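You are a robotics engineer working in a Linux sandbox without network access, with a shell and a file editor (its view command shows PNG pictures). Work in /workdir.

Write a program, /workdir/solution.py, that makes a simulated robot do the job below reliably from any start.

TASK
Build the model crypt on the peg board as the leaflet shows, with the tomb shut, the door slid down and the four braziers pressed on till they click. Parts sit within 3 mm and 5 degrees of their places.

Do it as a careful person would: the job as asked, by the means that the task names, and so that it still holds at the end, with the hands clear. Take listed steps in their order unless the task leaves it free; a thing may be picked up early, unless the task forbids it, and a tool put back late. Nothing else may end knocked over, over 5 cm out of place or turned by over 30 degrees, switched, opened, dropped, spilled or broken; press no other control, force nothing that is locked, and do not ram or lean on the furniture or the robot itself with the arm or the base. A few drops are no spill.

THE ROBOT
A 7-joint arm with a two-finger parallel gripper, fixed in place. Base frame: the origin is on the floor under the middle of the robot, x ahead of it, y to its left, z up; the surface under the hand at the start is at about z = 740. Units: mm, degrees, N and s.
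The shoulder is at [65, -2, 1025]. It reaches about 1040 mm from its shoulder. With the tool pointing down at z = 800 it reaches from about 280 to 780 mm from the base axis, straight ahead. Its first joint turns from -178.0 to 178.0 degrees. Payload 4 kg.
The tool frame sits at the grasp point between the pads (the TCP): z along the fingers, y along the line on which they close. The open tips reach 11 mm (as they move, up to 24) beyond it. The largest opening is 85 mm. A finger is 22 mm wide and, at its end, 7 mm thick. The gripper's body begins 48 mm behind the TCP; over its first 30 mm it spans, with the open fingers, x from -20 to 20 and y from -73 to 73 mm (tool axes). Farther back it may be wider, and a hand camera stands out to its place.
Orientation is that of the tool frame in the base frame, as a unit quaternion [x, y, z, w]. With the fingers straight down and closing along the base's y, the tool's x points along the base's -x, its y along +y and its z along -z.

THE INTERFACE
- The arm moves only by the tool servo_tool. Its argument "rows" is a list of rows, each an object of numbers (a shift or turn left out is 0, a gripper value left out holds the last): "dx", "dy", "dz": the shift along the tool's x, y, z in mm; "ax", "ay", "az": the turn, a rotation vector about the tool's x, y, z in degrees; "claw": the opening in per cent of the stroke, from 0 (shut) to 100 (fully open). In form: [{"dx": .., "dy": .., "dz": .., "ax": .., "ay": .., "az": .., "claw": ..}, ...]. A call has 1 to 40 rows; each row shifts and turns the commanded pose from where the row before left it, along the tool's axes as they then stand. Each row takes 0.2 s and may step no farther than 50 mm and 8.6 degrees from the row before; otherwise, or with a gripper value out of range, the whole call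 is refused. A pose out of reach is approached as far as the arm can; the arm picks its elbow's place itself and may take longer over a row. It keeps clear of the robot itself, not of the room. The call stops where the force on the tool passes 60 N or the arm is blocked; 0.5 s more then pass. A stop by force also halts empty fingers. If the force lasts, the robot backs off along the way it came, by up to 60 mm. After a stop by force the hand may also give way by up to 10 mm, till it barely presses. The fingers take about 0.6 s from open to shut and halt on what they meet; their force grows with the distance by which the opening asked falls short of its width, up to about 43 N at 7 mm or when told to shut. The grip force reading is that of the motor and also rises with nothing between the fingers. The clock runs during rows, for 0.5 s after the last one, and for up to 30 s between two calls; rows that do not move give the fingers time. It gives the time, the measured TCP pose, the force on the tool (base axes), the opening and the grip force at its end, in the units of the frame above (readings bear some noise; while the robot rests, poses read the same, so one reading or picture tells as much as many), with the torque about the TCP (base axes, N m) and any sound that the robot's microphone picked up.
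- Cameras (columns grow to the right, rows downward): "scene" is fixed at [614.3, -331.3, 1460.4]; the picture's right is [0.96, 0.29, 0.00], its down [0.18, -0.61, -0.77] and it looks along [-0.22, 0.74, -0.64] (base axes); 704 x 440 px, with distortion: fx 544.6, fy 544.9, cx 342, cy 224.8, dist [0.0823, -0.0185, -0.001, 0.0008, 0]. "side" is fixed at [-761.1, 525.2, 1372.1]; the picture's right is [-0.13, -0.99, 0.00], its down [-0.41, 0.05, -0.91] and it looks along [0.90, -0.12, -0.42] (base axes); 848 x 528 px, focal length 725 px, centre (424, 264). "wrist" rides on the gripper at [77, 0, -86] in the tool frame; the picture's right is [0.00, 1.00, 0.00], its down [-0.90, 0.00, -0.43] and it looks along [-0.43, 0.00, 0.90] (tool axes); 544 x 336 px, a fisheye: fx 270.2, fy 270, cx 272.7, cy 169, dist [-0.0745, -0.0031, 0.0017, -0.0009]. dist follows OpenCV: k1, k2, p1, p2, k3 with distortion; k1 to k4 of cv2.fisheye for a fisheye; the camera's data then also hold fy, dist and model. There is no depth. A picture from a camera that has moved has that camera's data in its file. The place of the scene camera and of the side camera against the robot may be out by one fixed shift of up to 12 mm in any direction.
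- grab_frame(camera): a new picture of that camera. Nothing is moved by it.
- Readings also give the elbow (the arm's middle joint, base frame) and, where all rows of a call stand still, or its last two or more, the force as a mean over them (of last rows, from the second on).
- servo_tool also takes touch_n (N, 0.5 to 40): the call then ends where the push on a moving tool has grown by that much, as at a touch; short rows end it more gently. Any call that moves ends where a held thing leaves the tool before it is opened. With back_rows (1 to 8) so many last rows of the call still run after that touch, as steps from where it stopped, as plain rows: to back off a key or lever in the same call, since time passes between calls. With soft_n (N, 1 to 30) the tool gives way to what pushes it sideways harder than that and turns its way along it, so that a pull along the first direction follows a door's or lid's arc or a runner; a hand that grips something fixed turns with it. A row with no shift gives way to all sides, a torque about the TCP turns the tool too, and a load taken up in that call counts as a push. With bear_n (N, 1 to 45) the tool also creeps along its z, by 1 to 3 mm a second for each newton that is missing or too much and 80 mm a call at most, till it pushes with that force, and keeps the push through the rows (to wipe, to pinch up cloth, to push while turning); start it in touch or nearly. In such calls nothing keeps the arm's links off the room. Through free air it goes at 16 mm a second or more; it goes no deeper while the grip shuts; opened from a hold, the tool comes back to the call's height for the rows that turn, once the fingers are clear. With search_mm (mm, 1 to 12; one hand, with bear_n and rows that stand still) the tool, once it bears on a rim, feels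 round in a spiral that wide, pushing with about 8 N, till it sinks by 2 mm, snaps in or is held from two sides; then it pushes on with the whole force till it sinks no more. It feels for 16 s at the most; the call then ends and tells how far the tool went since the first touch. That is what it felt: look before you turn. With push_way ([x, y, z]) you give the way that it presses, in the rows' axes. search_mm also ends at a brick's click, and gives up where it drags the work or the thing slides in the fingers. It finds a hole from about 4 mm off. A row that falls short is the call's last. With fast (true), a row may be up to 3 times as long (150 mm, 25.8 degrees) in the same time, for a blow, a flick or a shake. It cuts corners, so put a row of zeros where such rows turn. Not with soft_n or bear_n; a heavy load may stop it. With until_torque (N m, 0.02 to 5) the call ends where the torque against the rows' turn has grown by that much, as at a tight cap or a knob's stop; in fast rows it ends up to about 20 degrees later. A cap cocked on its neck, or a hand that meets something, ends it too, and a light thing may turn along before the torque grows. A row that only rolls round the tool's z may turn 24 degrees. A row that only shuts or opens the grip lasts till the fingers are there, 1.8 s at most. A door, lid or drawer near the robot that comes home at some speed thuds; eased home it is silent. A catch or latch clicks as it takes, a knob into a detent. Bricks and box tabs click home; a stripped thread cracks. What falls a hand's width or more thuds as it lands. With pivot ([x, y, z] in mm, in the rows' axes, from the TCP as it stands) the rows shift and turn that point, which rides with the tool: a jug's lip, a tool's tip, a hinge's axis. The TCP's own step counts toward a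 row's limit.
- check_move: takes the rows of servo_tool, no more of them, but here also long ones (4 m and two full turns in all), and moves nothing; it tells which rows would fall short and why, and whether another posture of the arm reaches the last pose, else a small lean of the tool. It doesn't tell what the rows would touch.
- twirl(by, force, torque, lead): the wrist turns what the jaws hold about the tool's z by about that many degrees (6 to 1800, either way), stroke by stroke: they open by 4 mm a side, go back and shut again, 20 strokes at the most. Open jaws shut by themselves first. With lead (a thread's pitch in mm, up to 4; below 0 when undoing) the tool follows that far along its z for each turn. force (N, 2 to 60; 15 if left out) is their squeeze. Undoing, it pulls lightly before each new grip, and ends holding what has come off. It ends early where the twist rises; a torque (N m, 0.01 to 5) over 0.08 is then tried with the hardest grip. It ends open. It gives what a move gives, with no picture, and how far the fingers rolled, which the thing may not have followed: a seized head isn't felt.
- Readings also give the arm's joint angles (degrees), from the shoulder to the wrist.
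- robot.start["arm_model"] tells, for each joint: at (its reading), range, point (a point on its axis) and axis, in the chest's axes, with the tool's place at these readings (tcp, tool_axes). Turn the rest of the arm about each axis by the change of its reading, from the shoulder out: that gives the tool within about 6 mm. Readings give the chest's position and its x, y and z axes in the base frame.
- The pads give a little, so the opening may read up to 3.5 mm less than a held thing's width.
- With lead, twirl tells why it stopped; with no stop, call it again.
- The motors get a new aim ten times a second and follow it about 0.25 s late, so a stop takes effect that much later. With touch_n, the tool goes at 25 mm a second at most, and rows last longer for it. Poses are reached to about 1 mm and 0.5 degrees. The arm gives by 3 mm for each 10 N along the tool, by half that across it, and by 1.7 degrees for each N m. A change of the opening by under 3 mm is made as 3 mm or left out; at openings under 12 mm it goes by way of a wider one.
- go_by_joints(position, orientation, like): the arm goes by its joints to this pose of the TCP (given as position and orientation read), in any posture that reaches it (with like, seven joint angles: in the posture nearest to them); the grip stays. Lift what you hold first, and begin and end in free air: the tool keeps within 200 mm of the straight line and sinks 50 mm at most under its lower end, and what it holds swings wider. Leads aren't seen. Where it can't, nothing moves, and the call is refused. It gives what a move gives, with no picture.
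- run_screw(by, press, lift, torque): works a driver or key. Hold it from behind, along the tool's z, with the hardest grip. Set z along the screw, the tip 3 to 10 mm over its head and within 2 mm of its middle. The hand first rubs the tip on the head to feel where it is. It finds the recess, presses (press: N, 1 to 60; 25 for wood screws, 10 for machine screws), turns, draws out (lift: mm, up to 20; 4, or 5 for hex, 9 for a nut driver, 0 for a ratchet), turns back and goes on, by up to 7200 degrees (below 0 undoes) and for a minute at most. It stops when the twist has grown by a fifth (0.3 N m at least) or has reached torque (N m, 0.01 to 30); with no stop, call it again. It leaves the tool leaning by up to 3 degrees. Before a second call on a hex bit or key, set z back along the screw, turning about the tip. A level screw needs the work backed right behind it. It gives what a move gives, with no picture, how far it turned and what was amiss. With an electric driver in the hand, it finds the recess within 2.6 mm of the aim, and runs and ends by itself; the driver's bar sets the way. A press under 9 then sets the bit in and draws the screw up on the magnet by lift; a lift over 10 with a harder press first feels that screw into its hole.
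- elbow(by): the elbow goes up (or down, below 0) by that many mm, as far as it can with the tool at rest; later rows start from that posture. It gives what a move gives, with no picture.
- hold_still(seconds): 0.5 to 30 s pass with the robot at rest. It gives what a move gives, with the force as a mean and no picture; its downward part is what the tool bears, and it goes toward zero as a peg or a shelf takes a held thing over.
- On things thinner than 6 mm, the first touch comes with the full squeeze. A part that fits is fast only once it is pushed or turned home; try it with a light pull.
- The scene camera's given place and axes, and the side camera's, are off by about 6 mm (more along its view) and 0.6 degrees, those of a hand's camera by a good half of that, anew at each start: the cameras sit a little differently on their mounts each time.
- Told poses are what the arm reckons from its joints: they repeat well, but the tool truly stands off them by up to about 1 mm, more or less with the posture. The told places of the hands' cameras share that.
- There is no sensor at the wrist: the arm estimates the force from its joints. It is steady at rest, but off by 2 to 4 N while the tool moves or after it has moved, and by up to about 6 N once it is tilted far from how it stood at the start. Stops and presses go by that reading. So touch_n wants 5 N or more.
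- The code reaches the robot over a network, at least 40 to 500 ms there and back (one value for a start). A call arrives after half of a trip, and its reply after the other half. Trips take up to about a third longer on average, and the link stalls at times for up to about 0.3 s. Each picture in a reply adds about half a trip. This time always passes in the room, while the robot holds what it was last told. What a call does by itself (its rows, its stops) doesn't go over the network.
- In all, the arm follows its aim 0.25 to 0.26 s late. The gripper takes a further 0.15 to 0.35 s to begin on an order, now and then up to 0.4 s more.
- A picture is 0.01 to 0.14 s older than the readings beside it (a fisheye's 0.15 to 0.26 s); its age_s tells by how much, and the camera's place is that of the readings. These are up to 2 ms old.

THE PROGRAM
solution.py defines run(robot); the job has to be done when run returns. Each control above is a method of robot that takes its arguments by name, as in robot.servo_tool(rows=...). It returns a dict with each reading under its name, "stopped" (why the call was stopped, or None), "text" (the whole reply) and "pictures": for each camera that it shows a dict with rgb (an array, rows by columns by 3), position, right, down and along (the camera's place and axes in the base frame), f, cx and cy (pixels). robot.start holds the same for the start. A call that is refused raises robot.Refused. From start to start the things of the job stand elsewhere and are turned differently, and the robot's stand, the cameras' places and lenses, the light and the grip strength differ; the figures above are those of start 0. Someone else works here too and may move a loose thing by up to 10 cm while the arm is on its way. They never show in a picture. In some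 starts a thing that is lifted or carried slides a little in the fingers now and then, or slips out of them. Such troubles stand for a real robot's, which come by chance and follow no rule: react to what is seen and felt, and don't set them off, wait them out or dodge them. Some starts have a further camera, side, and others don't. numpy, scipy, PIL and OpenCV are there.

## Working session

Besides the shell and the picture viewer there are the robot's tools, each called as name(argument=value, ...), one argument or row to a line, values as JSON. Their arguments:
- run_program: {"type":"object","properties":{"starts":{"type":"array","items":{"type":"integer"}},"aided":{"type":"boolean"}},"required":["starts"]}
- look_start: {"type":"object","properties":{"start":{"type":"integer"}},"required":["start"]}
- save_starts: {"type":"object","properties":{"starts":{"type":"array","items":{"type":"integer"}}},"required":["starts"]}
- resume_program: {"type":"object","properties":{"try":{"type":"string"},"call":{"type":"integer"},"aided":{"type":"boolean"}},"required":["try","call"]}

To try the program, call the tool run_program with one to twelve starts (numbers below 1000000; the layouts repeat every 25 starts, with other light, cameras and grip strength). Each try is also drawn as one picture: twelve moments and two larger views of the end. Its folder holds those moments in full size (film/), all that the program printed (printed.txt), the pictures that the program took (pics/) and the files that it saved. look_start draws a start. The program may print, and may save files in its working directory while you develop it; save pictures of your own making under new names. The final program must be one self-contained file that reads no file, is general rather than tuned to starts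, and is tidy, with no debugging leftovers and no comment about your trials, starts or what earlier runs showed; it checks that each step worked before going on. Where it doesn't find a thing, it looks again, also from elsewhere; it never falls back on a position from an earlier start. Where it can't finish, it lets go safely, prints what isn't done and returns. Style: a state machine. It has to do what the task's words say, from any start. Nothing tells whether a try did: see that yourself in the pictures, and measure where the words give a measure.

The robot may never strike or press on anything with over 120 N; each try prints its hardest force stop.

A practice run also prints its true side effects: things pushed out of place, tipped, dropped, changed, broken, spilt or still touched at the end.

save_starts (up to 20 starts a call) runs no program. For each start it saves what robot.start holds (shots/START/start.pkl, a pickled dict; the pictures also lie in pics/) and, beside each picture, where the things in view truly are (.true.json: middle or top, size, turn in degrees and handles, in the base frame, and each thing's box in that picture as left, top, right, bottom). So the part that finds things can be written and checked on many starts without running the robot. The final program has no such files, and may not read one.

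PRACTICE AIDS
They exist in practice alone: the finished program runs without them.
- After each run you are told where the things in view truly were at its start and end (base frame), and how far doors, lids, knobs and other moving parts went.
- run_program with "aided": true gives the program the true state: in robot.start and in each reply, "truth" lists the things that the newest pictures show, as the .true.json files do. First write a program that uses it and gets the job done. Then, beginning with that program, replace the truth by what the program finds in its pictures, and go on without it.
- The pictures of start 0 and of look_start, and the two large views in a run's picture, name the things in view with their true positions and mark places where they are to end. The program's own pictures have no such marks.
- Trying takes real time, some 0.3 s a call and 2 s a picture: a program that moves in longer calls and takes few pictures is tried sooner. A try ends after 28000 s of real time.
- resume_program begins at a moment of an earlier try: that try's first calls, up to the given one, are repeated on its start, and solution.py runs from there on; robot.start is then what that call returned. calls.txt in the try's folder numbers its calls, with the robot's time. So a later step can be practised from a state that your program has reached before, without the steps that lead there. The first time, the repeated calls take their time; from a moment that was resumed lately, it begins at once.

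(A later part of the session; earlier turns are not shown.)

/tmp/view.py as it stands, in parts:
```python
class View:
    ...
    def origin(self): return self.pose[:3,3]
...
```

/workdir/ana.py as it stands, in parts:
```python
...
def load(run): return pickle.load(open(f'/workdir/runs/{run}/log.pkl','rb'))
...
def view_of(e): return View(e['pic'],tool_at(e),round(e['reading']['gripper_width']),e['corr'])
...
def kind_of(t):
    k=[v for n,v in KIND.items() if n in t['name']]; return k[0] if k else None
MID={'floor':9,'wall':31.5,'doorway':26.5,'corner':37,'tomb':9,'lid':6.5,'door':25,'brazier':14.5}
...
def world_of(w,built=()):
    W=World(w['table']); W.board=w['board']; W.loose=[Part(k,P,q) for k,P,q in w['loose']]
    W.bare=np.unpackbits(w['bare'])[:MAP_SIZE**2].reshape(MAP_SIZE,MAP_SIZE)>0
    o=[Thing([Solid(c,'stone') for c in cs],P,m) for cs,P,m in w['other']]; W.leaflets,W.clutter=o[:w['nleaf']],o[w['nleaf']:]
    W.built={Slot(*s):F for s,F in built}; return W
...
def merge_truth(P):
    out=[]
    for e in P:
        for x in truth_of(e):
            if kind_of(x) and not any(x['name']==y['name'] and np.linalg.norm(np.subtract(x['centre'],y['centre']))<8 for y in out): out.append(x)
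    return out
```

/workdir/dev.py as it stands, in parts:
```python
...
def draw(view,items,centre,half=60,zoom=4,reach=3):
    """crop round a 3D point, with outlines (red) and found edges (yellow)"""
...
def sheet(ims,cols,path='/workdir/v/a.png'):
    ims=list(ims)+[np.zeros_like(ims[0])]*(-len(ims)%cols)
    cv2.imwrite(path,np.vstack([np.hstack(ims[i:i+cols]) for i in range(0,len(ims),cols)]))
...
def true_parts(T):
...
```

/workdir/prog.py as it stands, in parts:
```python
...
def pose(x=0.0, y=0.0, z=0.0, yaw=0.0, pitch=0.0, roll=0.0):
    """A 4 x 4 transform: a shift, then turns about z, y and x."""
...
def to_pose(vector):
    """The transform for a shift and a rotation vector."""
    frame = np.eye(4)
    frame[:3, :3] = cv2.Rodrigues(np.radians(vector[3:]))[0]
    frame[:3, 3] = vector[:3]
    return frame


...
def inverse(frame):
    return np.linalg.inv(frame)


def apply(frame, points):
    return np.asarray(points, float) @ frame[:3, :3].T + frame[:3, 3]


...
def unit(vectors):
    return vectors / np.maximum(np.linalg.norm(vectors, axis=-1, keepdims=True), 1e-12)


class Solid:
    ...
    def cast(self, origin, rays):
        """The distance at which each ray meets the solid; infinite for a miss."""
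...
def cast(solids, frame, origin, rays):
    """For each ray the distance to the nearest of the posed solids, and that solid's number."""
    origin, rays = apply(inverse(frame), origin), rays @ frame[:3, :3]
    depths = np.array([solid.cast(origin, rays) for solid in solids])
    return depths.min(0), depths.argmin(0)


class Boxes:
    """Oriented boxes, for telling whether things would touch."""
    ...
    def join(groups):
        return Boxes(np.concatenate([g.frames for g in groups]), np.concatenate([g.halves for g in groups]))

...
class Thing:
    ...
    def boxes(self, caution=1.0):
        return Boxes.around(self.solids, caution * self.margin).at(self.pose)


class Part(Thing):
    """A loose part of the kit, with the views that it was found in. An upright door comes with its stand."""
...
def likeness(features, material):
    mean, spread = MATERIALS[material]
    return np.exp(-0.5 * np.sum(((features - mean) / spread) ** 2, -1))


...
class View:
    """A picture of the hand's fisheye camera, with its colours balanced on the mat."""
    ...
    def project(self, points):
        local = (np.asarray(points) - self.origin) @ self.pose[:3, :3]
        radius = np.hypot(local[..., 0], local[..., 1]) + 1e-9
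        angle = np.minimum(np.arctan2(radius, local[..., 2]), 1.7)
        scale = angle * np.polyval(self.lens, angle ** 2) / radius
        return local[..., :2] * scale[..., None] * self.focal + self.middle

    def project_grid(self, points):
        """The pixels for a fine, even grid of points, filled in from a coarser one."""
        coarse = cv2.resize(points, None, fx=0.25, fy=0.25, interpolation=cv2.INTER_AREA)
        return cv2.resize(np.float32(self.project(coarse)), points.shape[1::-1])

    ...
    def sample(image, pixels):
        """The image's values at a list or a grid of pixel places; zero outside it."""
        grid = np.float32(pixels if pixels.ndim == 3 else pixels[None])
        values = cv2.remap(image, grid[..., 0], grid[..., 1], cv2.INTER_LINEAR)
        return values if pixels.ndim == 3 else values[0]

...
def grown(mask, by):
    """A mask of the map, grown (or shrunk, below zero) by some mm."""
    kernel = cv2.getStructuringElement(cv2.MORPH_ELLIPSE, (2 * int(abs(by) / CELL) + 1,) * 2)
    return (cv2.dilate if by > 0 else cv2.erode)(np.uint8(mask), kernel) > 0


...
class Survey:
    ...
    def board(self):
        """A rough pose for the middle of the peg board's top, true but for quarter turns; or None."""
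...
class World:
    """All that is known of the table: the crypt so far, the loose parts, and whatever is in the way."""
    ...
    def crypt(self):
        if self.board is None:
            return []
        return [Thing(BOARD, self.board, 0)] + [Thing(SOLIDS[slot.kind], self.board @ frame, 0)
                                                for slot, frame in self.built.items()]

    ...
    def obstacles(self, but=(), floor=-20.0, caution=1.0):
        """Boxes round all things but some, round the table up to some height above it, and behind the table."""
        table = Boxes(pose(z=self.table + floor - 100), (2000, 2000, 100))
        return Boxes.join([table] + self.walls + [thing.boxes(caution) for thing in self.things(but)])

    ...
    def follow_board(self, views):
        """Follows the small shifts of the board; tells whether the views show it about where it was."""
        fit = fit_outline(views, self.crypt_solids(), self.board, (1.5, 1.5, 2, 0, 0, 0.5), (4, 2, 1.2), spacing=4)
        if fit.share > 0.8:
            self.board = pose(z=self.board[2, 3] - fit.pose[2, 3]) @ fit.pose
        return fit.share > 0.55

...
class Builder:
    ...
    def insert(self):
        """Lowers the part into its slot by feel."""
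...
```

View /workdir/v/a.png

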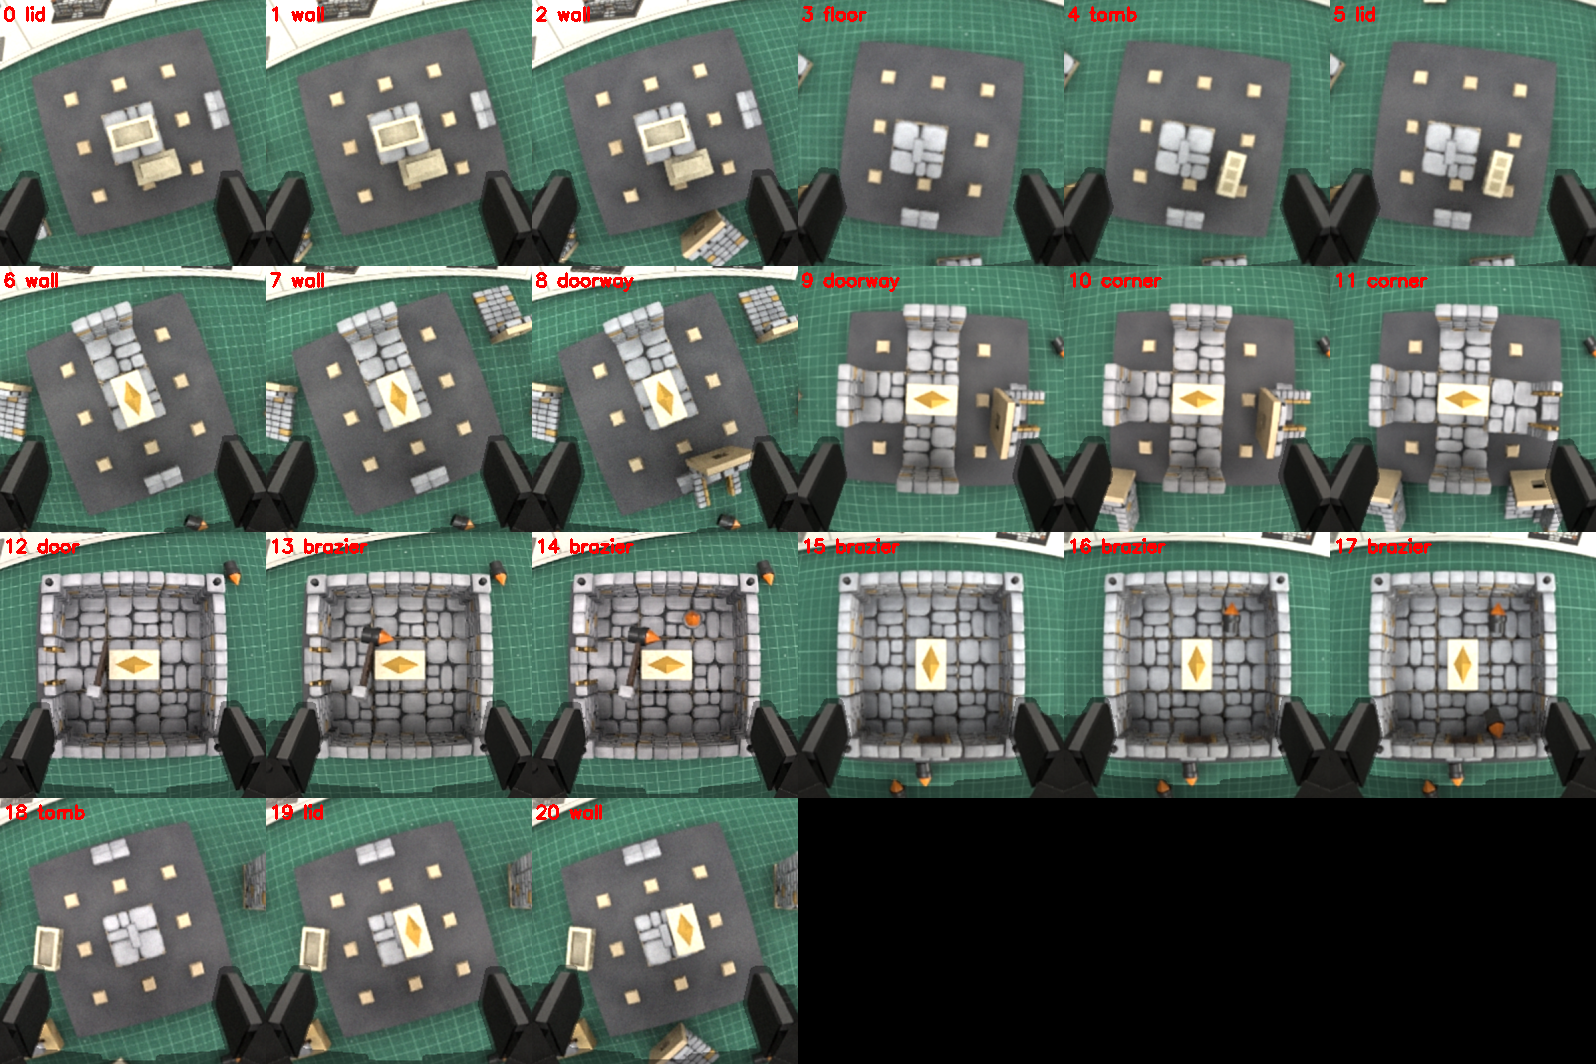

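```bash
cd /workdir
cat > /tmp/s1.py <<'E'
import sys; sys.path.insert(0,'/workdir')
from ana import *
D=pickle.load(open('/workdir/drops.pkl','rb'))
def world_for(d):
    e=d['ring'][0]; W=World(e['table']); W.board=e['board']; W.built={Slot(*s):F for s,F in e['built']}; return W
def volume(views,table,spot,hp,win):
    first=views[0]; axis=np.arange(-160,160,1.0); x,y=np.meshgrid(spot[0]+axis,spot[1]+axis); ground=np.stack([x,y,0*x+table],-1); o=first.origin
    levels=table+np.arange(0,130,2.0)
    def feat(v,pts):
        px=v.project_grid(pts); c=v.sample(v.colour,px); c=c-hp*cv2.blur(c,(15,15)); return c,v.sample(v.open,px)>0.99
    own,ok=feat(first,ground); C=[]
    for z in levels:
        pts=o+(ground-o)*(o[2]-z)/(o[2]-table); cs=[]
        for v in views[1:]:
            c,k=feat(v,pts); cs.append(cv2.GaussianBlur(np.where(k,np.minimum(np.abs(c-own).sum(-1),0.4),np.float32(0.3)),(0,0),win))
        C.append(np.sort(cs,0)[:len(cs)//2].mean(0))
    return levels,np.array(C),ground,ok
if __name__=='__main__':
  ims=[]
  for k in (2,4,8,11,14,17):
    d=D[k]; W=world_for(d); V=[view_of(e) for e in d['ring']]
    for hp,win in ((0,2),(0.8,2)):
        t=time.time(); lv,C,g,ok=volume(V,W.table,W.board[:3,3],hp,win); print(k,time.time()-t,np.percentile(C.min(0),[10,50,90]))
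        if hp==0: ims.append(np.uint8(np.clip(V[0].sample(V[0].rgb,V[0].project_grid(g))[...,::-1],0,255)))
        H=lv[C.argmin(0)]-W.table; im=cv2.applyColorMap(np.uint8(np.clip(H*2.6,0,255)),cv2.COLORMAP_TURBO); im[~ok]=0; ims.append(im)
  sheet([cv2.resize(i,(266,266),interpolation=cv2.INTER_AREA) for i in ims],6)
E
python /tmp/s1.py
```

```text
2 4.439791440963745 [0.05 0.08 0.18]
2 4.141723394393921 [0.04 0.06 0.14]
4 4.253656625747681 [0.04 0.06 0.17]
4 3.8769257068634033 [0.04 0.05 0.12]
8 3.401878833770752 [0.06 0.1  0.19]
8 4.8282060623168945 [0.05 0.08 0.16]
11 5.277311563491821 [0.04 0.07 0.19]
11 4.542140960693359 [0.03 0.04 0.15]
14 4.531693458557129 [0.05 0.11 0.24]
14 4.290111303329468 [0.04 0.09 0.2 ]
17 2.630202531814575 [0.05 0.1  0.3 ]
17 4.500981330871582 [0.03 0.07 0.26]
```

View /workdir/v/a.png

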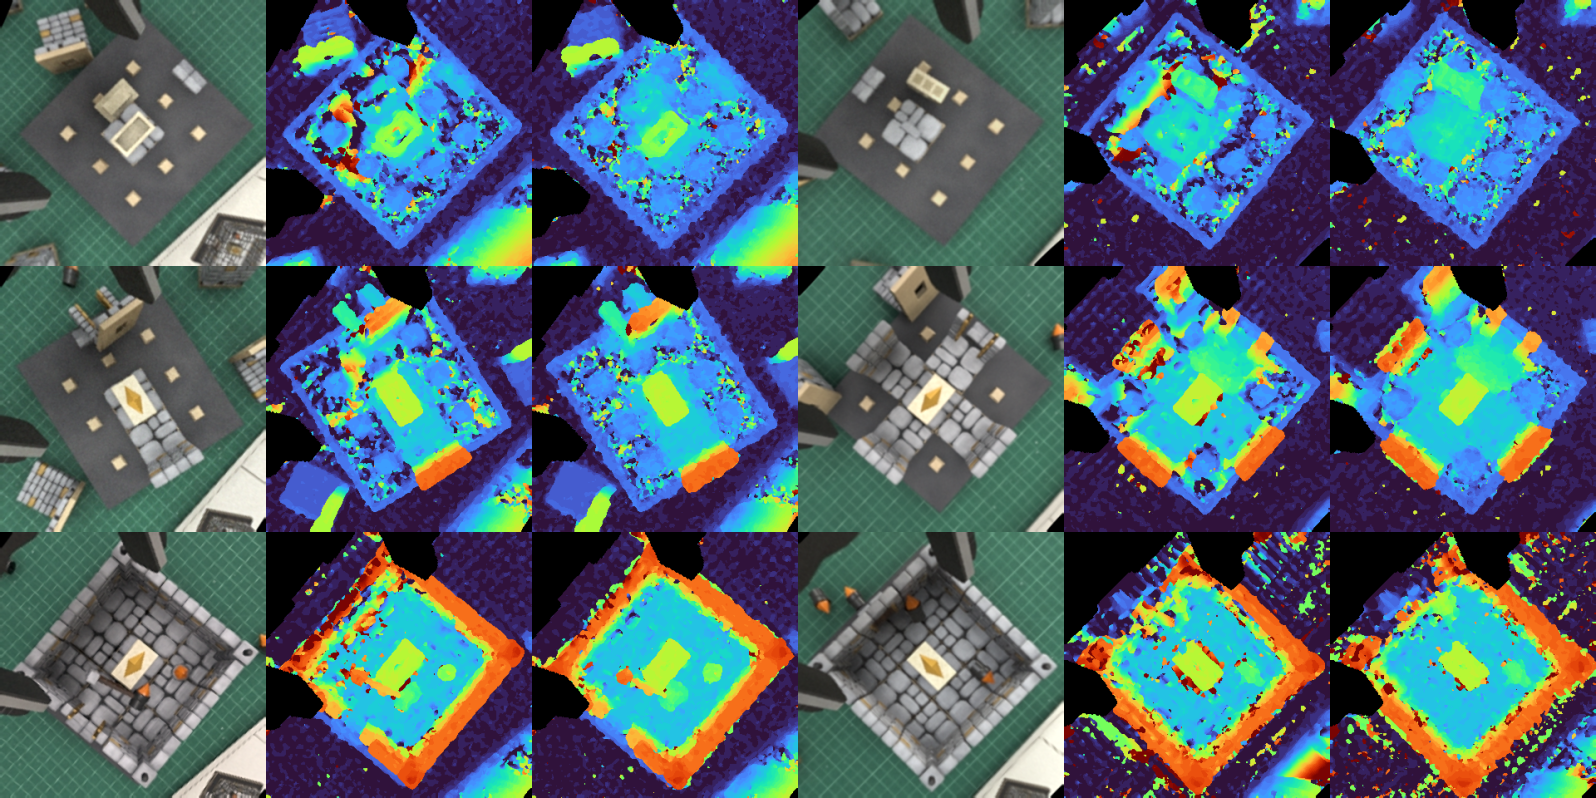

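```bash
cd /workdir; cat > src/47_stray.py <<'E'
# ---------------------------------------------------------------- finding a part that fell on other things

class Relief:
    """The heights that a ring of close views tells, against those that the known things would have.

    All is laid out as the first view sees it, on a grid of rays through the table 1 mm apart.
    """
    LEVELS = np.arange(0, 132, 2.0)

    def __init__(self, views, world, spot):
        self.table, self.origin = world.table, views[0].origin
        axis = np.arange(-170, 170, 1.0)
        x, y = np.meshgrid(spot[0] + axis, spot[1] + axis)
        self.ground = np.stack([x, y, np.full_like(x, self.table)], -1)
        self.rays = unit(self.ground - self.origin)
        pixels = views[0].project_grid(self.ground)
        colour, usable = View.sample(views[0].colour, pixels), View.sample(views[0].open, pixels) > 0.99
        self.likeness = {material: likeness(colour, material) for material in MATERIALS}

        self.known, explained = np.zeros(x.shape), np.float64(View.sample(views[0].into_mat, pixels) > -1)
        for thing in world.crypt() + world.loose:
            height, number = self.heights(thing.solids, thing.pose, self.rays)
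            for k, solid in enumerate(thing.solids):
                shown = (number == k) & (height > self.known)
                self.known[shown], explained[shown] = height[shown], self.likeness[solid.material][shown]
        for thing in world.leaflets:
            usable &= ~grown(self.heights(thing.solids, thing.pose, self.rays)[0] > 0, 16)
        self.likeness = {material: (like - explained) * usable for material, like in self.likeness.items()}

        costs = np.array([self.mismatch(views, level) for level in self.LEVELS])
        nearby = [self.known, cv2.dilate(self.known, np.ones((7, 7))), cv2.erode(self.known, np.ones((7, 7)))]
        known_cost = np.take_along_axis(costs, self.level(np.array(nearby)), 0).min(0)
        self.gains = np.clip((known_cost - costs) / (0.02 + 0.5 * costs.min(0)), -1, 1) * usable
        self.obstacles = Boxes.join([thing.boxes(0) for thing in world.crypt()])

    def level(self, heights):
        return np.clip(np.round(heights / 2), 0, len(self.LEVELS) - 1).astype(int)

    def points(self, height):
        return self.ground + (self.origin - self.ground) * (height / (self.origin[2] - self.table))

    def heights(self, solids, frame, rays):
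        """How high above the table each ray meets a posed thing (below zero for a miss), and on which solid."""
        depth, number = (c.reshape(rays.shape[:-1]) for c in cast(solids, frame, self.origin, rays.reshape(-1, 3)))
        return np.maximum(self.origin[2] + depth * rays[..., 2] - self.table, -1), number

    def mismatch(self, views, height):
        """How much the better half of the other views would differ from the first, if all lay at that height."""
        points, details = self.points(height), []
        for view in views:
            pixels = view.project_grid(points)
            colour = view.sample(view.colour, pixels)
            details.append((colour - 0.8 * cv2.blur(colour, (15, 15)), view.sample(view.open, pixels) > 0.99))
        costs = [cv2.GaussianBlur(np.where(shown, np.minimum(np.abs(detail - details[0][0]).sum(-1), 0.4), 0.3),
                                  (0, 0), 2) for detail, shown in details[1:]]
        return np.sort(costs, 0)[:len(costs) // 2].mean(0)

    def merit(self, kind, centre, step):
        """A function that tells how much better the views are explained with a part at some pose near a ray."""
        solids = SOLIDS[kind]
        corners = np.concatenate([solid.corners for solid in solids])
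        reach, area = int(np.linalg.norm(np.ptp(corners, axis=0))), ConvexHull(corners).area / 4
        rows, columns = (index[max(centre[0] - reach, 0):centre[0] + reach:step,
                               max(centre[1] - reach, 0):centre[1] + reach:step].ravel()
                         for index in np.indices(self.known.shape))
        rays, known, gains = self.rays[rows, columns], self.known[rows, columns], self.gains[:, rows, columns]
        colours = np.array([self.likeness[solid.material][rows, columns] for solid in solids])
        frames, halves = inverse(self.obstacles.frames), self.obstacles.halves

        def merit(frame):
            height, number = self.heights(solids, frame, rays)
            shown = np.flatnonzero(height > known)
            gain = gains[self.level(height[shown]), shown] + colours[number[shown], shown]
            points = apply(frame, corners)
            inside = halves[:, None] - np.abs(points @ frames[:, :3, :3].transpose(0, 2, 1) + frames[:, None, :3, 3])
            sunk = max(inside.min(2).max(), self.table - points[:, 2].min())
            return gain.sum() * step ** 2 / area - 0.05 * max(sunk - 1.5, 0)
        return merit

    def find(self, kind, random):
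        """The part of that kind that best explains what the known things don't; its quality tells how well."""
        solids = SOLIDS[kind]
        middle = pose(*np.mean([solid.centre for solid in solids], 0))
        size = np.linalg.norm(np.ptp(np.concatenate([solid.corners for solid in solids]), axis=0))
        gains = np.where(self.LEVELS[:, None, None] > self.known + 2, self.gains, 0)
        promise = np.maximum(gains.max(0) + np.max([self.likeness[solid.material] for solid in solids], 0), 0) ** 2
        centre = np.unravel_index(cv2.GaussianBlur(promise, (0, 0), size / 5).argmax(), promise.shape)
        near = np.hypot(*(index - at for index, at in zip(np.indices(promise.shape), centre))) < size / 3
        heights = self.LEVELS[gains.argmax(0)]
        place = np.average(self.points(heights[..., None])[near], 0, promise[near]) + size / 10 * self.rays[centre]

        states = [np.r_[place, turn] for turn in Rotation.random(240, random).as_rotvec(degrees=True)]
        frames = [to_pose(state) for state in states]
        for keep, rounds, stride, step in ((240, 25, 0.1, size / 14), (60, 60, 0.07, size / 20),
                                           (15, 120, 0.04, size / 30), (4, 200, 0.02, size / 50)):
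            merit = self.merit(kind, centre, round(step))
            found = [climb(lambda f: merit(f @ inverse(middle)), frame, stride * np.repeat([size, 150], 3), rounds,
                           random) for frame in frames[:keep]]
            found.sort(key=lambda pair: -pair[0])
            frames = [frame for _, frame in found]
        return Part(kind, frames[0] @ inverse(middle), found[0][0])


def climb(merit, frame, strides, rounds, random):
    """Improves a pose by random steps; returns its merit and the pose."""
    best = merit(frame)
    for _ in range(rounds):
        step = to_pose(random.normal(0, strides * random.uniform(0.2, 1)) * (random.random(6) < 0.6))
        trial = pose(*frame[:3, 3]) @ step @ pose(*-frame[:3, 3]) @ frame
        value = merit(trial)
        if value > best:
            best, frame = value, trial
    return best, frame


E
cat > /tmp/s2.py <<'E'
import sys; sys.path.insert(0,'/workdir')
from ana import *
D=pickle.load(open('/workdir/drops.pkl','rb'))
CASES=[(0,'lid'),(2,'wall'),(3,'floor'),(4,'tomb'),(8,'doorway'),(9,'doorway'),(10,'corner'),(11,'doorway'),(12,'door'),(13,'brazier'),(16,'brazier'),(17,'brazier'),(18,'tomb'),(19,'lid'),(14,'brazier'),(11,'corner')]
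def world_for(d):
    e=d['ring'][0]; W=World(e['table']); W.board=e['board']; W.built={Slot(*s):F for s,F in e['built']}
    w=world_of([x for x in load(d['run']) if x['call']=='world'][0]['world']); W.leaflets=w.leaflets; W.bare=w.bare; W.clutter=w.clutter
    T=[t for t in merge_truth(d['ring']+d['circle']) if np.abs(apply(inverse(W.board),t['centre'])[:2]).max()>110 and (t['tilt']<2 or kind_of(t)=='brazier')]
    W.loose=[Part(k,F) for k,F in true_parts(T)]
    return W
def outline(v,p,at):
    im=draw(v,[],at,55); c=v.project(at); h=int(55*270/np.linalg.norm(at-v.origin)); k=200/h
    for s in p.solids:
        r=v.project(apply(p.pose,s.rim(apply(inverse(p.pose),v.origin),1.0)[0])); cv2.polylines(im,[np.int32((r-c)*k+200)],True,(0,0,255),1,cv2.LINE_AA)
    return cv2.resize(im,(200,200),interpolation=cv2.INTER_AREA)
if __name__=='__main__':
  half=int(sys.argv[1]); ims=[]; res={}
  for k,kind in CASES[half::2]:
    d=D[k]; W=world_for(d); V=[view_of(e) for e in d['ring']]; W.follow_board(V[:3])
    t=time.time(); R=Relief(V,W,W.board[:3,3]); t1=time.time(); p=R.find(kind,np.random.default_rng(0))
    c=apply(p.pose,[0,0,MID[kind]]); T=[x for x in merge_truth(d['ring']+d['circle']) if kind_of(x)==kind]; x=min(T,key=lambda x:np.linalg.norm(x['centre']-c)) if T else None
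    print(k,kind,'%.0f+%.0fs q %.2f'%(t1-t,time.time()-t1,p.quality),x and ((c-x['centre']).round(1),round(np.degrees(np.arccos(p.pose[2,2]))),x['tilt']),flush=True)
    ims+=[outline(V[0],p,p.place),outline(V[4],p,p.place)]; res[k,kind]=p.pose
  sheet(ims,8,f'/workdir/v/h{half}.png'); pickle.dump(res,open(f'/tmp/res{half}.pkl','wb'))
E
python -c "import dev"; (timeout 560 python /tmp/s2.py 0 > /tmp/a0.txt 2>&1 & timeout 560 python /tmp/s2.py 1 > /tmp/a1.txt 2>&1; wait); cat /tmp/a0.txt /tmp/a1.txt; python -c "
import cv2,numpy as np; cv2.imwrite('/workdir/v/a.png',np.vstack([cv2.imread(f'/workdir/v/h{i}.png') for i in (0,1)]))"
```

```text
0 lid 7+8s q 2.30 (array([-0.4, -0.6,  1.6]), 176, 165)
3 floor 7+10s q 2.76 (array([ 0.9, -0.5,  3.2]), 8, 8)
8 doorway 6+9s q 1.10 (array([179.2,  54.6, -15.7]), 9, 90)
10 corner 8+8s q 0.67 (array([ 0. ,  0.2, -0.1]), 106, 105)
12 door 7+7s q 0.36 (array([-0.5,  0.7, -0.4]), 77, 77)
16 brazier 4+16s q 1.61 (array([146.4,  88.7,  26.9]), 73, 85)
18 tomb 7+8s q 2.16 (array([ 0.2, -0.9,  0.2]), 172, 0)
14 brazier 6+17s q 1.88 (array([-39.6,  22.8,  -6. ]), 80, 0)
2 wall 7+8s q 1.60 (array([0.5, 0.1, 2.4]), 90, 90)
4 tomb 7+10s q 2.08 (array([-1.5,  0.9,  6.4]), 125, 90)
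9 doorway 7+13s q 1.36 (array([ 0.8, -1.3,  1.9]), 91, 90)
11 doorway 6+12s q 1.86 (array([ 1.4, -0.6,  2.5]), 14, 14)
13 brazier 7+15s q 1.96 (array([-148.2,   55.3,   27.4]), 78, 84)
17 brazier 5+12s q 1.50 (array([ 0.6, -0.6, -1.1]), 43, 48)
19 lid 7+5s q 2.84 (array([-61.7,  78.6,  -7.9]), 176, 4)
11 corner 8+14s q 0.88 (array([64.1, 96.4, 15.8]), 81, 108)
```

View /workdir/v/a.png

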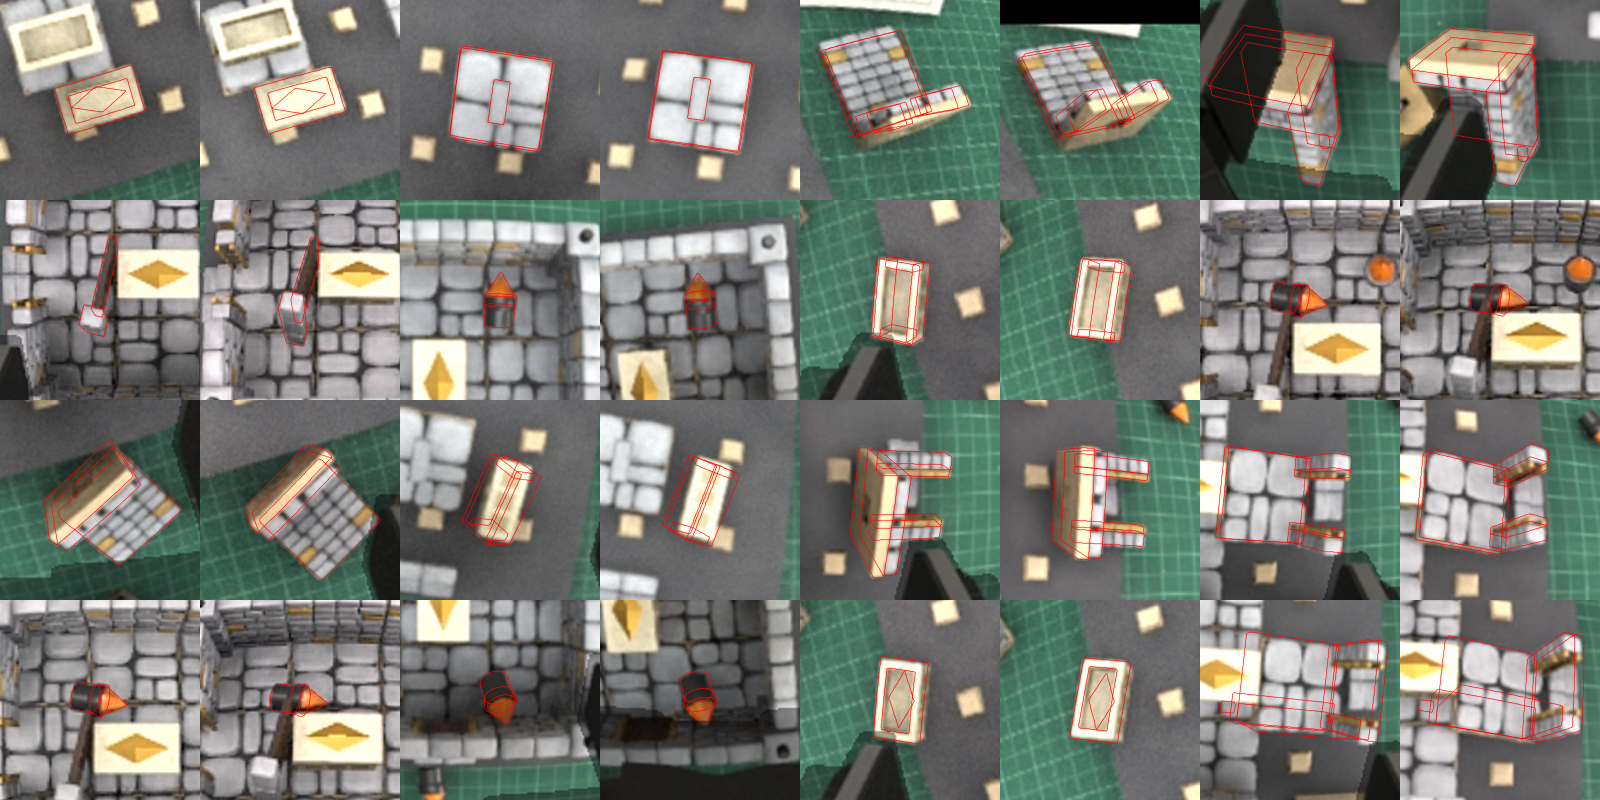

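```bash
cd /workdir; ls; wc -l src/*.py
```

```text
ana.py
brief.py
build.py
cal.pkl
cal0.npy
cal0.py
crop.py
dev.py
drops.pkl
exp
exp_drop.py
geo.py
mkdata.py
mkdrops.py
ortho.py
pics
prog.py
runs
shots
solution.py
spies.py
src
src_v1
src_v2
start0
surveys.pkl
tail.py
truth.py
v
worlds.pkl
  167 src/00_head.py
  105 src/10_models.py
  102 src/15_hand.py
  181 src/20_view.py
   51 src/30_board.py
   54 src/35_track.py
  247 src/40_survey.py
  100 src/45_world.py
  115 src/47_stray.py
  230 src/50_plan.py
  120 src/60_arm.py
  339 src/70_job.py
 1811 total
```

```bash
cd /workdir; cat src/70_job.py
```

```text
# ---------------------------------------------------------------- the job

TABLE = 740.0
# The camera's stations for a survey: its distance from the shoulder, its outward lean, and its bearings.
SURVEY_RINGS = ((320, 0, (82, 56, 30, 4)), (490, 0, (8, 30, 52, 74)), (665, 8, (82, 61, 40, 19, -2)))
SURVEY_HEIGHT = 415.0
ROUND_THE_BOARD = ((0, 30), (70, 10), (120, 0), (0, 0), (-70, 10), (-120, 0))    # the hand's roll and lean
MOST_TRIES = 24      # for one slot; a survey that yields no move counts as several
MOST_MISHAPS = 40
BRAZIER_RIDE = 1.3    # how much higher than its model a lying brazier comes to sit in the fingers

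# How a part goes in: the height from which it must go straight down, how far it keeps from its
# neighbours above that, the height below which it is in, and the push that takes it there.
Fitting = namedtuple('Fitting', 'entry aside home force')
FITTINGS = {'floor': Fitting(9, 0, 2.5, 12), 'wall': Fitting(9, 3, 2.5, 12), 'corner': Fitting(9, 3.5, 2.5, 12),
            'doorway': Fitting(16, 0, 2.5, 15), 'tomb': Fitting(8, 0, 2.2, 10), 'lid': Fitting(7, 0, 1.8, 10),
            'door': Fitting(48, 0, 9, 12), 'brazier': Fitting(11, 0, 4, 12)}

State = enum.Enum('State', 'FIND_BOARD SURVEY CHOOSE APPROACH GRIP CARRY INSERT PRESS RELEASE PUT_ASIDE SET_DOWN '
                           'RECOVER INSPECT FINISH DONE')


def looking(eye, lean):
    """The tool pose that puts the camera at eye, looking down and outward."""
    return pose(*eye, yaw=bearing(eye), pitch=-lean) @ pose(roll=180) @ inverse(CAMERA)


class Builder:
    """The state machine. Each state is a method that does one step and returns the next state."""

    def __init__(self, robot):
        self.arm, self.world = Arm(robot), World(TABLE)
        self.planner = Planner(self.world)
        self.random = np.random.default_rng(0)
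        self.surveys, self.mishaps, self.tries = 0, 0, Counter()
        self.in_doubt = False                       # whether a mishap may have changed things since the last look
        self.slot = self.move = self.seat = None    # the slot in work, the move for it, its pose on the board
        self.hold = self.appearance = None          # the tool in the frame of the held part, and that part's looks
        self.misses = 0                             # how often the held part has missed its place

    def run(self):
        state = State.FIND_BOARD
        while state is not State.DONE and self.mishaps < MOST_MISHAPS + 3:
            try:
                state = getattr(self, state.name.lower())()
            except (Blocked, Dropped, self.arm.robot.Refused):
                self.mishaps += 1
                state = State.RECOVER if self.mishaps < MOST_MISHAPS else State.FINISH
        left = self.world.needed()
        print('Not in place: ' + ', '.join(f'{count} x {kind}' for kind, count in left.items()) if left
              else 'The crypt is built.')

    # ------------------------------------------------------------ helpers

    def held_pose(self):
        return self.arm.tool @ inverse(self.hold)

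    def target(self):
        return self.move.target if self.seat is None else self.world.board @ self.seat

    def is_in(self):
        """Whether the held part is down in its slot."""
        return self.held_pose()[2, 3] - self.target()[2, 3] < FITTINGS[self.slot.kind].home

    def overhead(self):
        """A pose high above the near side of the table."""
        return looking(around_shoulder(450, bearing(self.arm.tool[:3, 3]), self.world.table + SURVEY_HEIGHT), 0)

    def go_to(self, goal):
        """Takes the hand, and what it holds, to a pose above the things on the table."""
        if self.arm.load:
            load = Boxes.around(SOLIDS[self.move.part.kind]).at(inverse(self.hold))
            boxes, opening = Boxes.join([hand_boxes(self.move.grasp.width), load]), None
        else:
            boxes, opening = hand_boxes(FULLY_OPEN), FULLY_OPEN
        if self.arm.elbow_swing > (80 if self.arm.load else 50):
            overhead = self.overhead()
            self.arm.travel(self.planner.route(self.arm.tool, overhead, boxes), opening=opening)
            self.arm.take_posture(overhead)
        self.arm.travel(self.planner.route(self.arm.tool, goal, boxes), opening=opening)
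        if max(distance(self.arm.tool, goal)) > 15:
            raise Blocked()

    def rise_from(self, tool):
        self.arm.travel([raised(tool, height) for height in (4, 12, 25, 45, 70, RISE)])

    def come_down(self, tool, height, opening=None):
        """Lowers the hand with care to some height above a tool pose; tells whether the way was free."""
        stations = [raised(tool, over) for over in (70, 45, 25) if over > height] + [raised(tool, height)]
        return self.arm.follow(stations, step=5, opening=opening, touch_n=GUARD)

    def let_go(self):
        self.arm.set_fingers(self.arm.opening + 2 * PLAY)

    def take_hold_again(self):
        """Shuts the fingers on the part that they have just let go of."""
        if not self.arm.grip(self.move.grasp.width):
            self.arm.set_fingers(self.move.grasp.opening)
            raise Dropped()

    def look_at_load(self):
        """Takes a picture, and notes from it whether the part has slid in the fingers."""
        view, kind = self.arm.look(), self.move.part.kind
        if kind != 'brazier':
            hold, match = self.appearance.follow(view, self.hold, self.move.grasp.width, 15 if kind in TILES else 3)
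            if match > max(0.55, self.appearance.match(view, view.tool @ inverse(self.hold)) + 0.2):
                self.hold = hold
        return view

    def tour(self):
        """Pictures of the whole table, each time from somewhat other places."""
        views = []
        for radius, lean, bearings in SURVEY_RINGS:
            outward, sideways = self.random.uniform(-1, 1, 2) * (25, 8) * bool(self.surveys)
            for direction in bearings:
                eye = around_shoulder(radius + outward, direction + sideways, self.world.table + SURVEY_HEIGHT)
                goal = leaned(looking(eye, lean))
                if self.surveys or views:
                    self.go_to(goal)
                if not views:
                    self.arm.take_posture(goal)
                views.append(self.arm.look())
        self.surveys += 1
        return views

    def circle(self, board):
        """Close pictures of the board from all sides."""
        views, obstacles = [], self.world.obstacles()
        for roll, lean in ROUND_THE_BOARD:
            for back in range(0, 200, 15):
                goal = leaned(pose(*board[:3, 3], yaw=bearing(board[:3, 3]), pitch=-lean)
                              @ pose(-back / 2, yaw=roll, roll=180) @ pose(35, 0, -145 - back))
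                if np.isfinite(strain(goal)) and hand_boxes(FULLY_OPEN).at(goal).gap(obstacles, 20) > 15:
                    self.go_to(goal)
                    views.append(self.arm.look())
                    break
        return views

    # ------------------------------------------------------------ states

    def find_board(self):
        """Finds the peg board, calibrates the camera on its pegs, and makes a first survey."""
        if self.surveys > 4:
            return State.FINISH
        views = self.tour()
        survey = Survey(views, self.world.table)
        rough = survey.board()
        if rough is None:
            return State.FIND_BOARD
        self.world.leaflets = survey.leaflets(bearing(rough[:3, 3]))
        views += self.circle(rough)
        found = calibrate(views, rough)
        if found is None:
            return State.FIND_BOARD
        self.arm.correction, self.world.board = found
        self.world.table = self.world.board[2, 3] - BOARD_HEIGHT
        self.world.take_in(Survey(views, self.world.table))
        return State.CHOOSE

    def survey(self):
        """Looks at the whole table anew."""
        survey = Survey(self.tour(), self.world.table)
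        if self.in_doubt:
            self.world.find_moved_board(survey)
        self.world.take_in(survey)
        return State.CHOOSE

    def choose(self):
        """Plans the next move for the first slot that is still empty."""
        self.slot = next((slot for slot in SLOTS if slot not in self.world.built), None)
        self.tries[self.slot] += 1
        if self.tries[self.slot] > MOST_TRIES:
            return State.FINISH
        if self.slot is None or self.in_doubt:
            return State.INSPECT
        self.move, direct = self.planner.next_move(self.slot)
        if self.move is None:
            self.tries[self.slot] += MOST_TRIES // 4
            return State.SURVEY
        self.seat = inverse(self.world.board) @ self.move.target if direct else None
        return State.APPROACH

    def approach(self):
        """Goes over the part and makes sure of what it is and of where it lies now."""
        part, loose = self.move.part, self.world.loose
        self.go_to(raised(part.pose @ self.move.grasp.entry, RISE))
        view = self.arm.look()
        seen = seen_closely(view, part, self.world.needed())
        if seen is None:
            return State.SURVEY
        loose[loose.index(part)] = seen
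        if self.world.disturbed(view, seen.place):
            return State.SURVEY
        self.move = self.move._replace(part=seen)
        shift, turn = distance(part.pose, seen.pose)
        return State.GRIP if seen.kind == part.kind and shift < 5 and turn < 10 else State.CHOOSE

    def grip(self):
        """Pinches the part, notes how it sits in the fingers, and lifts it."""
        part, grasp = self.move.part, self.move.grasp
        tool = part.pose @ grasp.entry
        if not self.come_down(tool, 0, grasp.opening):
            raise Blocked()
        self.arm.settle(tool)
        for _ in range(3):
            if self.arm.grip(grasp.width):
                break
            self.arm.set_fingers(grasp.opening)
        else:
            self.rise_from(tool)
            return State.SURVEY
        self.world.loose.remove(part)
        if part.in_stand:
            self.world.clutter.append(Thing(STAND, part.pose, part.margin))
        view = self.arm.look()
        off = to_vector(inverse(tool) @ view.tool)
        ride = BRAZIER_RIDE * np.hypot(*part.pose[2, :2]) if part.kind == 'brazier' else 0
        self.hold = pose(*-ride * part.pose[2, :3]) @ grasp.pose @ pose(off[0], 0, off[2], pitch=off[4])
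        self.appearance = Appearance(view, SOLIDS[part.kind], view.tool @ inverse(self.hold), self.world.loose)
        self.misses = 0
        self.rise_from(tool)
        return State.CARRY

    def carry(self):
        """Takes the part over its place, and checks there both the part and the place."""
        self.go_to(raised(self.target() @ self.hold, RISE))
        view = self.look_at_load()
        if self.seat is None:
            return State.SET_DOWN
        view.hide(SOLIDS[self.slot.kind], self.held_pose())
        sees_board = view.tool[2, 2] < -0.94 and self.tries[self.slot] < 5
        return State.PUT_ASIDE if sees_board and not self.world.follow_board([view]) else State.INSERT

    def insert(self):
        """Lowers the part into its slot by feel."""
        arm, slot, fitting = self.arm, self.slot, FITTINGS[self.slot.kind]
        aside = self.world.board @ pose(*np.sign([slot.x, slot.y]) * fitting.aside) @ self.seat
        arm.clicked = False
        if self.come_down(aside @ self.hold, fitting.entry):
            arm.settle(pose(z=fitting.entry) @ self.target() @ self.hold)
            arm.feel_down(fitting.entry + 8, 7)
        if self.held_pose()[2, 3] < self.target()[2, 3] + fitting.entry + 6:
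            if not self.is_in() and slot.kind != 'door':
                self.look_at_load()
            if not self.is_in():
                arm.feel_round(4 + 2 * self.misses, fitting.force)
            if self.is_in() or arm.clicked and slot.kind == 'brazier':
                return State.PRESS
        self.misses += 1
        self.rise_from(self.target() @ self.hold)
        return State.CARRY if self.misses < 2 else State.PUT_ASIDE

    def press(self):
        """Pushes the door right down and a brazier on till it clicks, with a fresh, square grip if need be."""
        arm, grasp = self.arm, self.move.grasp
        if self.slot.kind == 'door':
            arm.feel_down(14, FITTINGS['door'].force)
        if self.slot.kind != 'brazier':
            return State.RELEASE
        for fresh_grip, force in ((False, 20), (True, 22), (True, 30)):
            if fresh_grip and not arm.clicked:
                self.let_go()
                arm.settle(pose(z=2) @ self.target() @ grasp.pose)
                self.take_hold_again()
                self.hold = grasp.pose
            if not arm.clicked:
                arm.feel_down(0.8 * force, force)
        if arm.clicked:
            return State.RELEASE
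        self.rise_from(self.target() @ self.hold)
        return State.PUT_ASIDE

    def release(self):
        """Lets go of the part in its slot, and takes it out again if it doesn't stay put."""
        arm, held = self.arm, self.held_pose()
        before = Appearance(arm.look(), SOLIDS[self.slot.kind], held)
        self.let_go()
        view = arm.look()
        if self.slot.kind != 'brazier' and max(before.match(view, held), before.match(view, self.target())) < 0.35:
            self.take_hold_again()
            self.rise_from(arm.aim)
            return State.PUT_ASIDE
        self.world.built[self.slot] = self.seat
        self.rise_from(arm.aim)
        return State.CHOOSE

    def put_aside(self):
        """Heads for the mat with a part that wouldn't go in, so as to take it afresh."""
        self.move = self.move._replace(target=self.planner.parking(self.move.part, self.move.grasp))
        self.seat, self.in_doubt = None, True
        return State.CARRY

    def set_down(self):
        """Puts the part down on the mat."""
        if self.come_down(self.move.target @ self.hold, 8):
            self.arm.feel_down(20, 6)
        elif self.held_pose()[2, 3] > self.move.target[2, 3] + 14 and self.misses < 4:
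            self.misses += 1
            self.world.clutter.append(Thing(SOLIDS[self.move.part.kind], self.move.target, 10))
            raise Blocked()
        self.let_go()
        self.world.loose.append(Part(self.move.part.kind, self.move.target))
        self.rise_from(self.arm.aim)
        return State.CHOOSE

    def recover(self):
        """Backs away upward after a move that went wrong."""
        self.in_doubt = True
        if not self.arm.load and self.move and self.arm.pinches_something():
            self.arm.load = self.arm.opening
        self.arm.follow([raised(self.arm.tool, 60)], step=10)
        if self.arm.load:
            return State.PUT_ASIDE
        return State.FIND_BOARD if self.world.board is None else State.CHOOSE

    def inspect(self):
        """Looks the crypt over, and strikes off the parts that are no longer in their slots."""
        views = self.circle(self.world.board)
        if not self.world.follow_board(views):
            self.in_doubt = True
            return State.SURVEY
        self.in_doubt = False
        for slot, presence in self.world.presence(views).items():
            if presence < (0.5 if slot.kind in TILES else 0.15):
                del self.world.built[slot]
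        return State.SURVEY if self.world.needed() else State.FINISH

    def finish(self):
        """Leaves the hand empty and clear of the table."""
        if self.arm.load:
            self.arm.feel_down(400, 6, step=5)
            self.let_go()
            self.rise_from(self.arm.aim)
        self.go_to(self.overhead())
        return State.DONE


def run(robot):
    Builder(robot).run()
```

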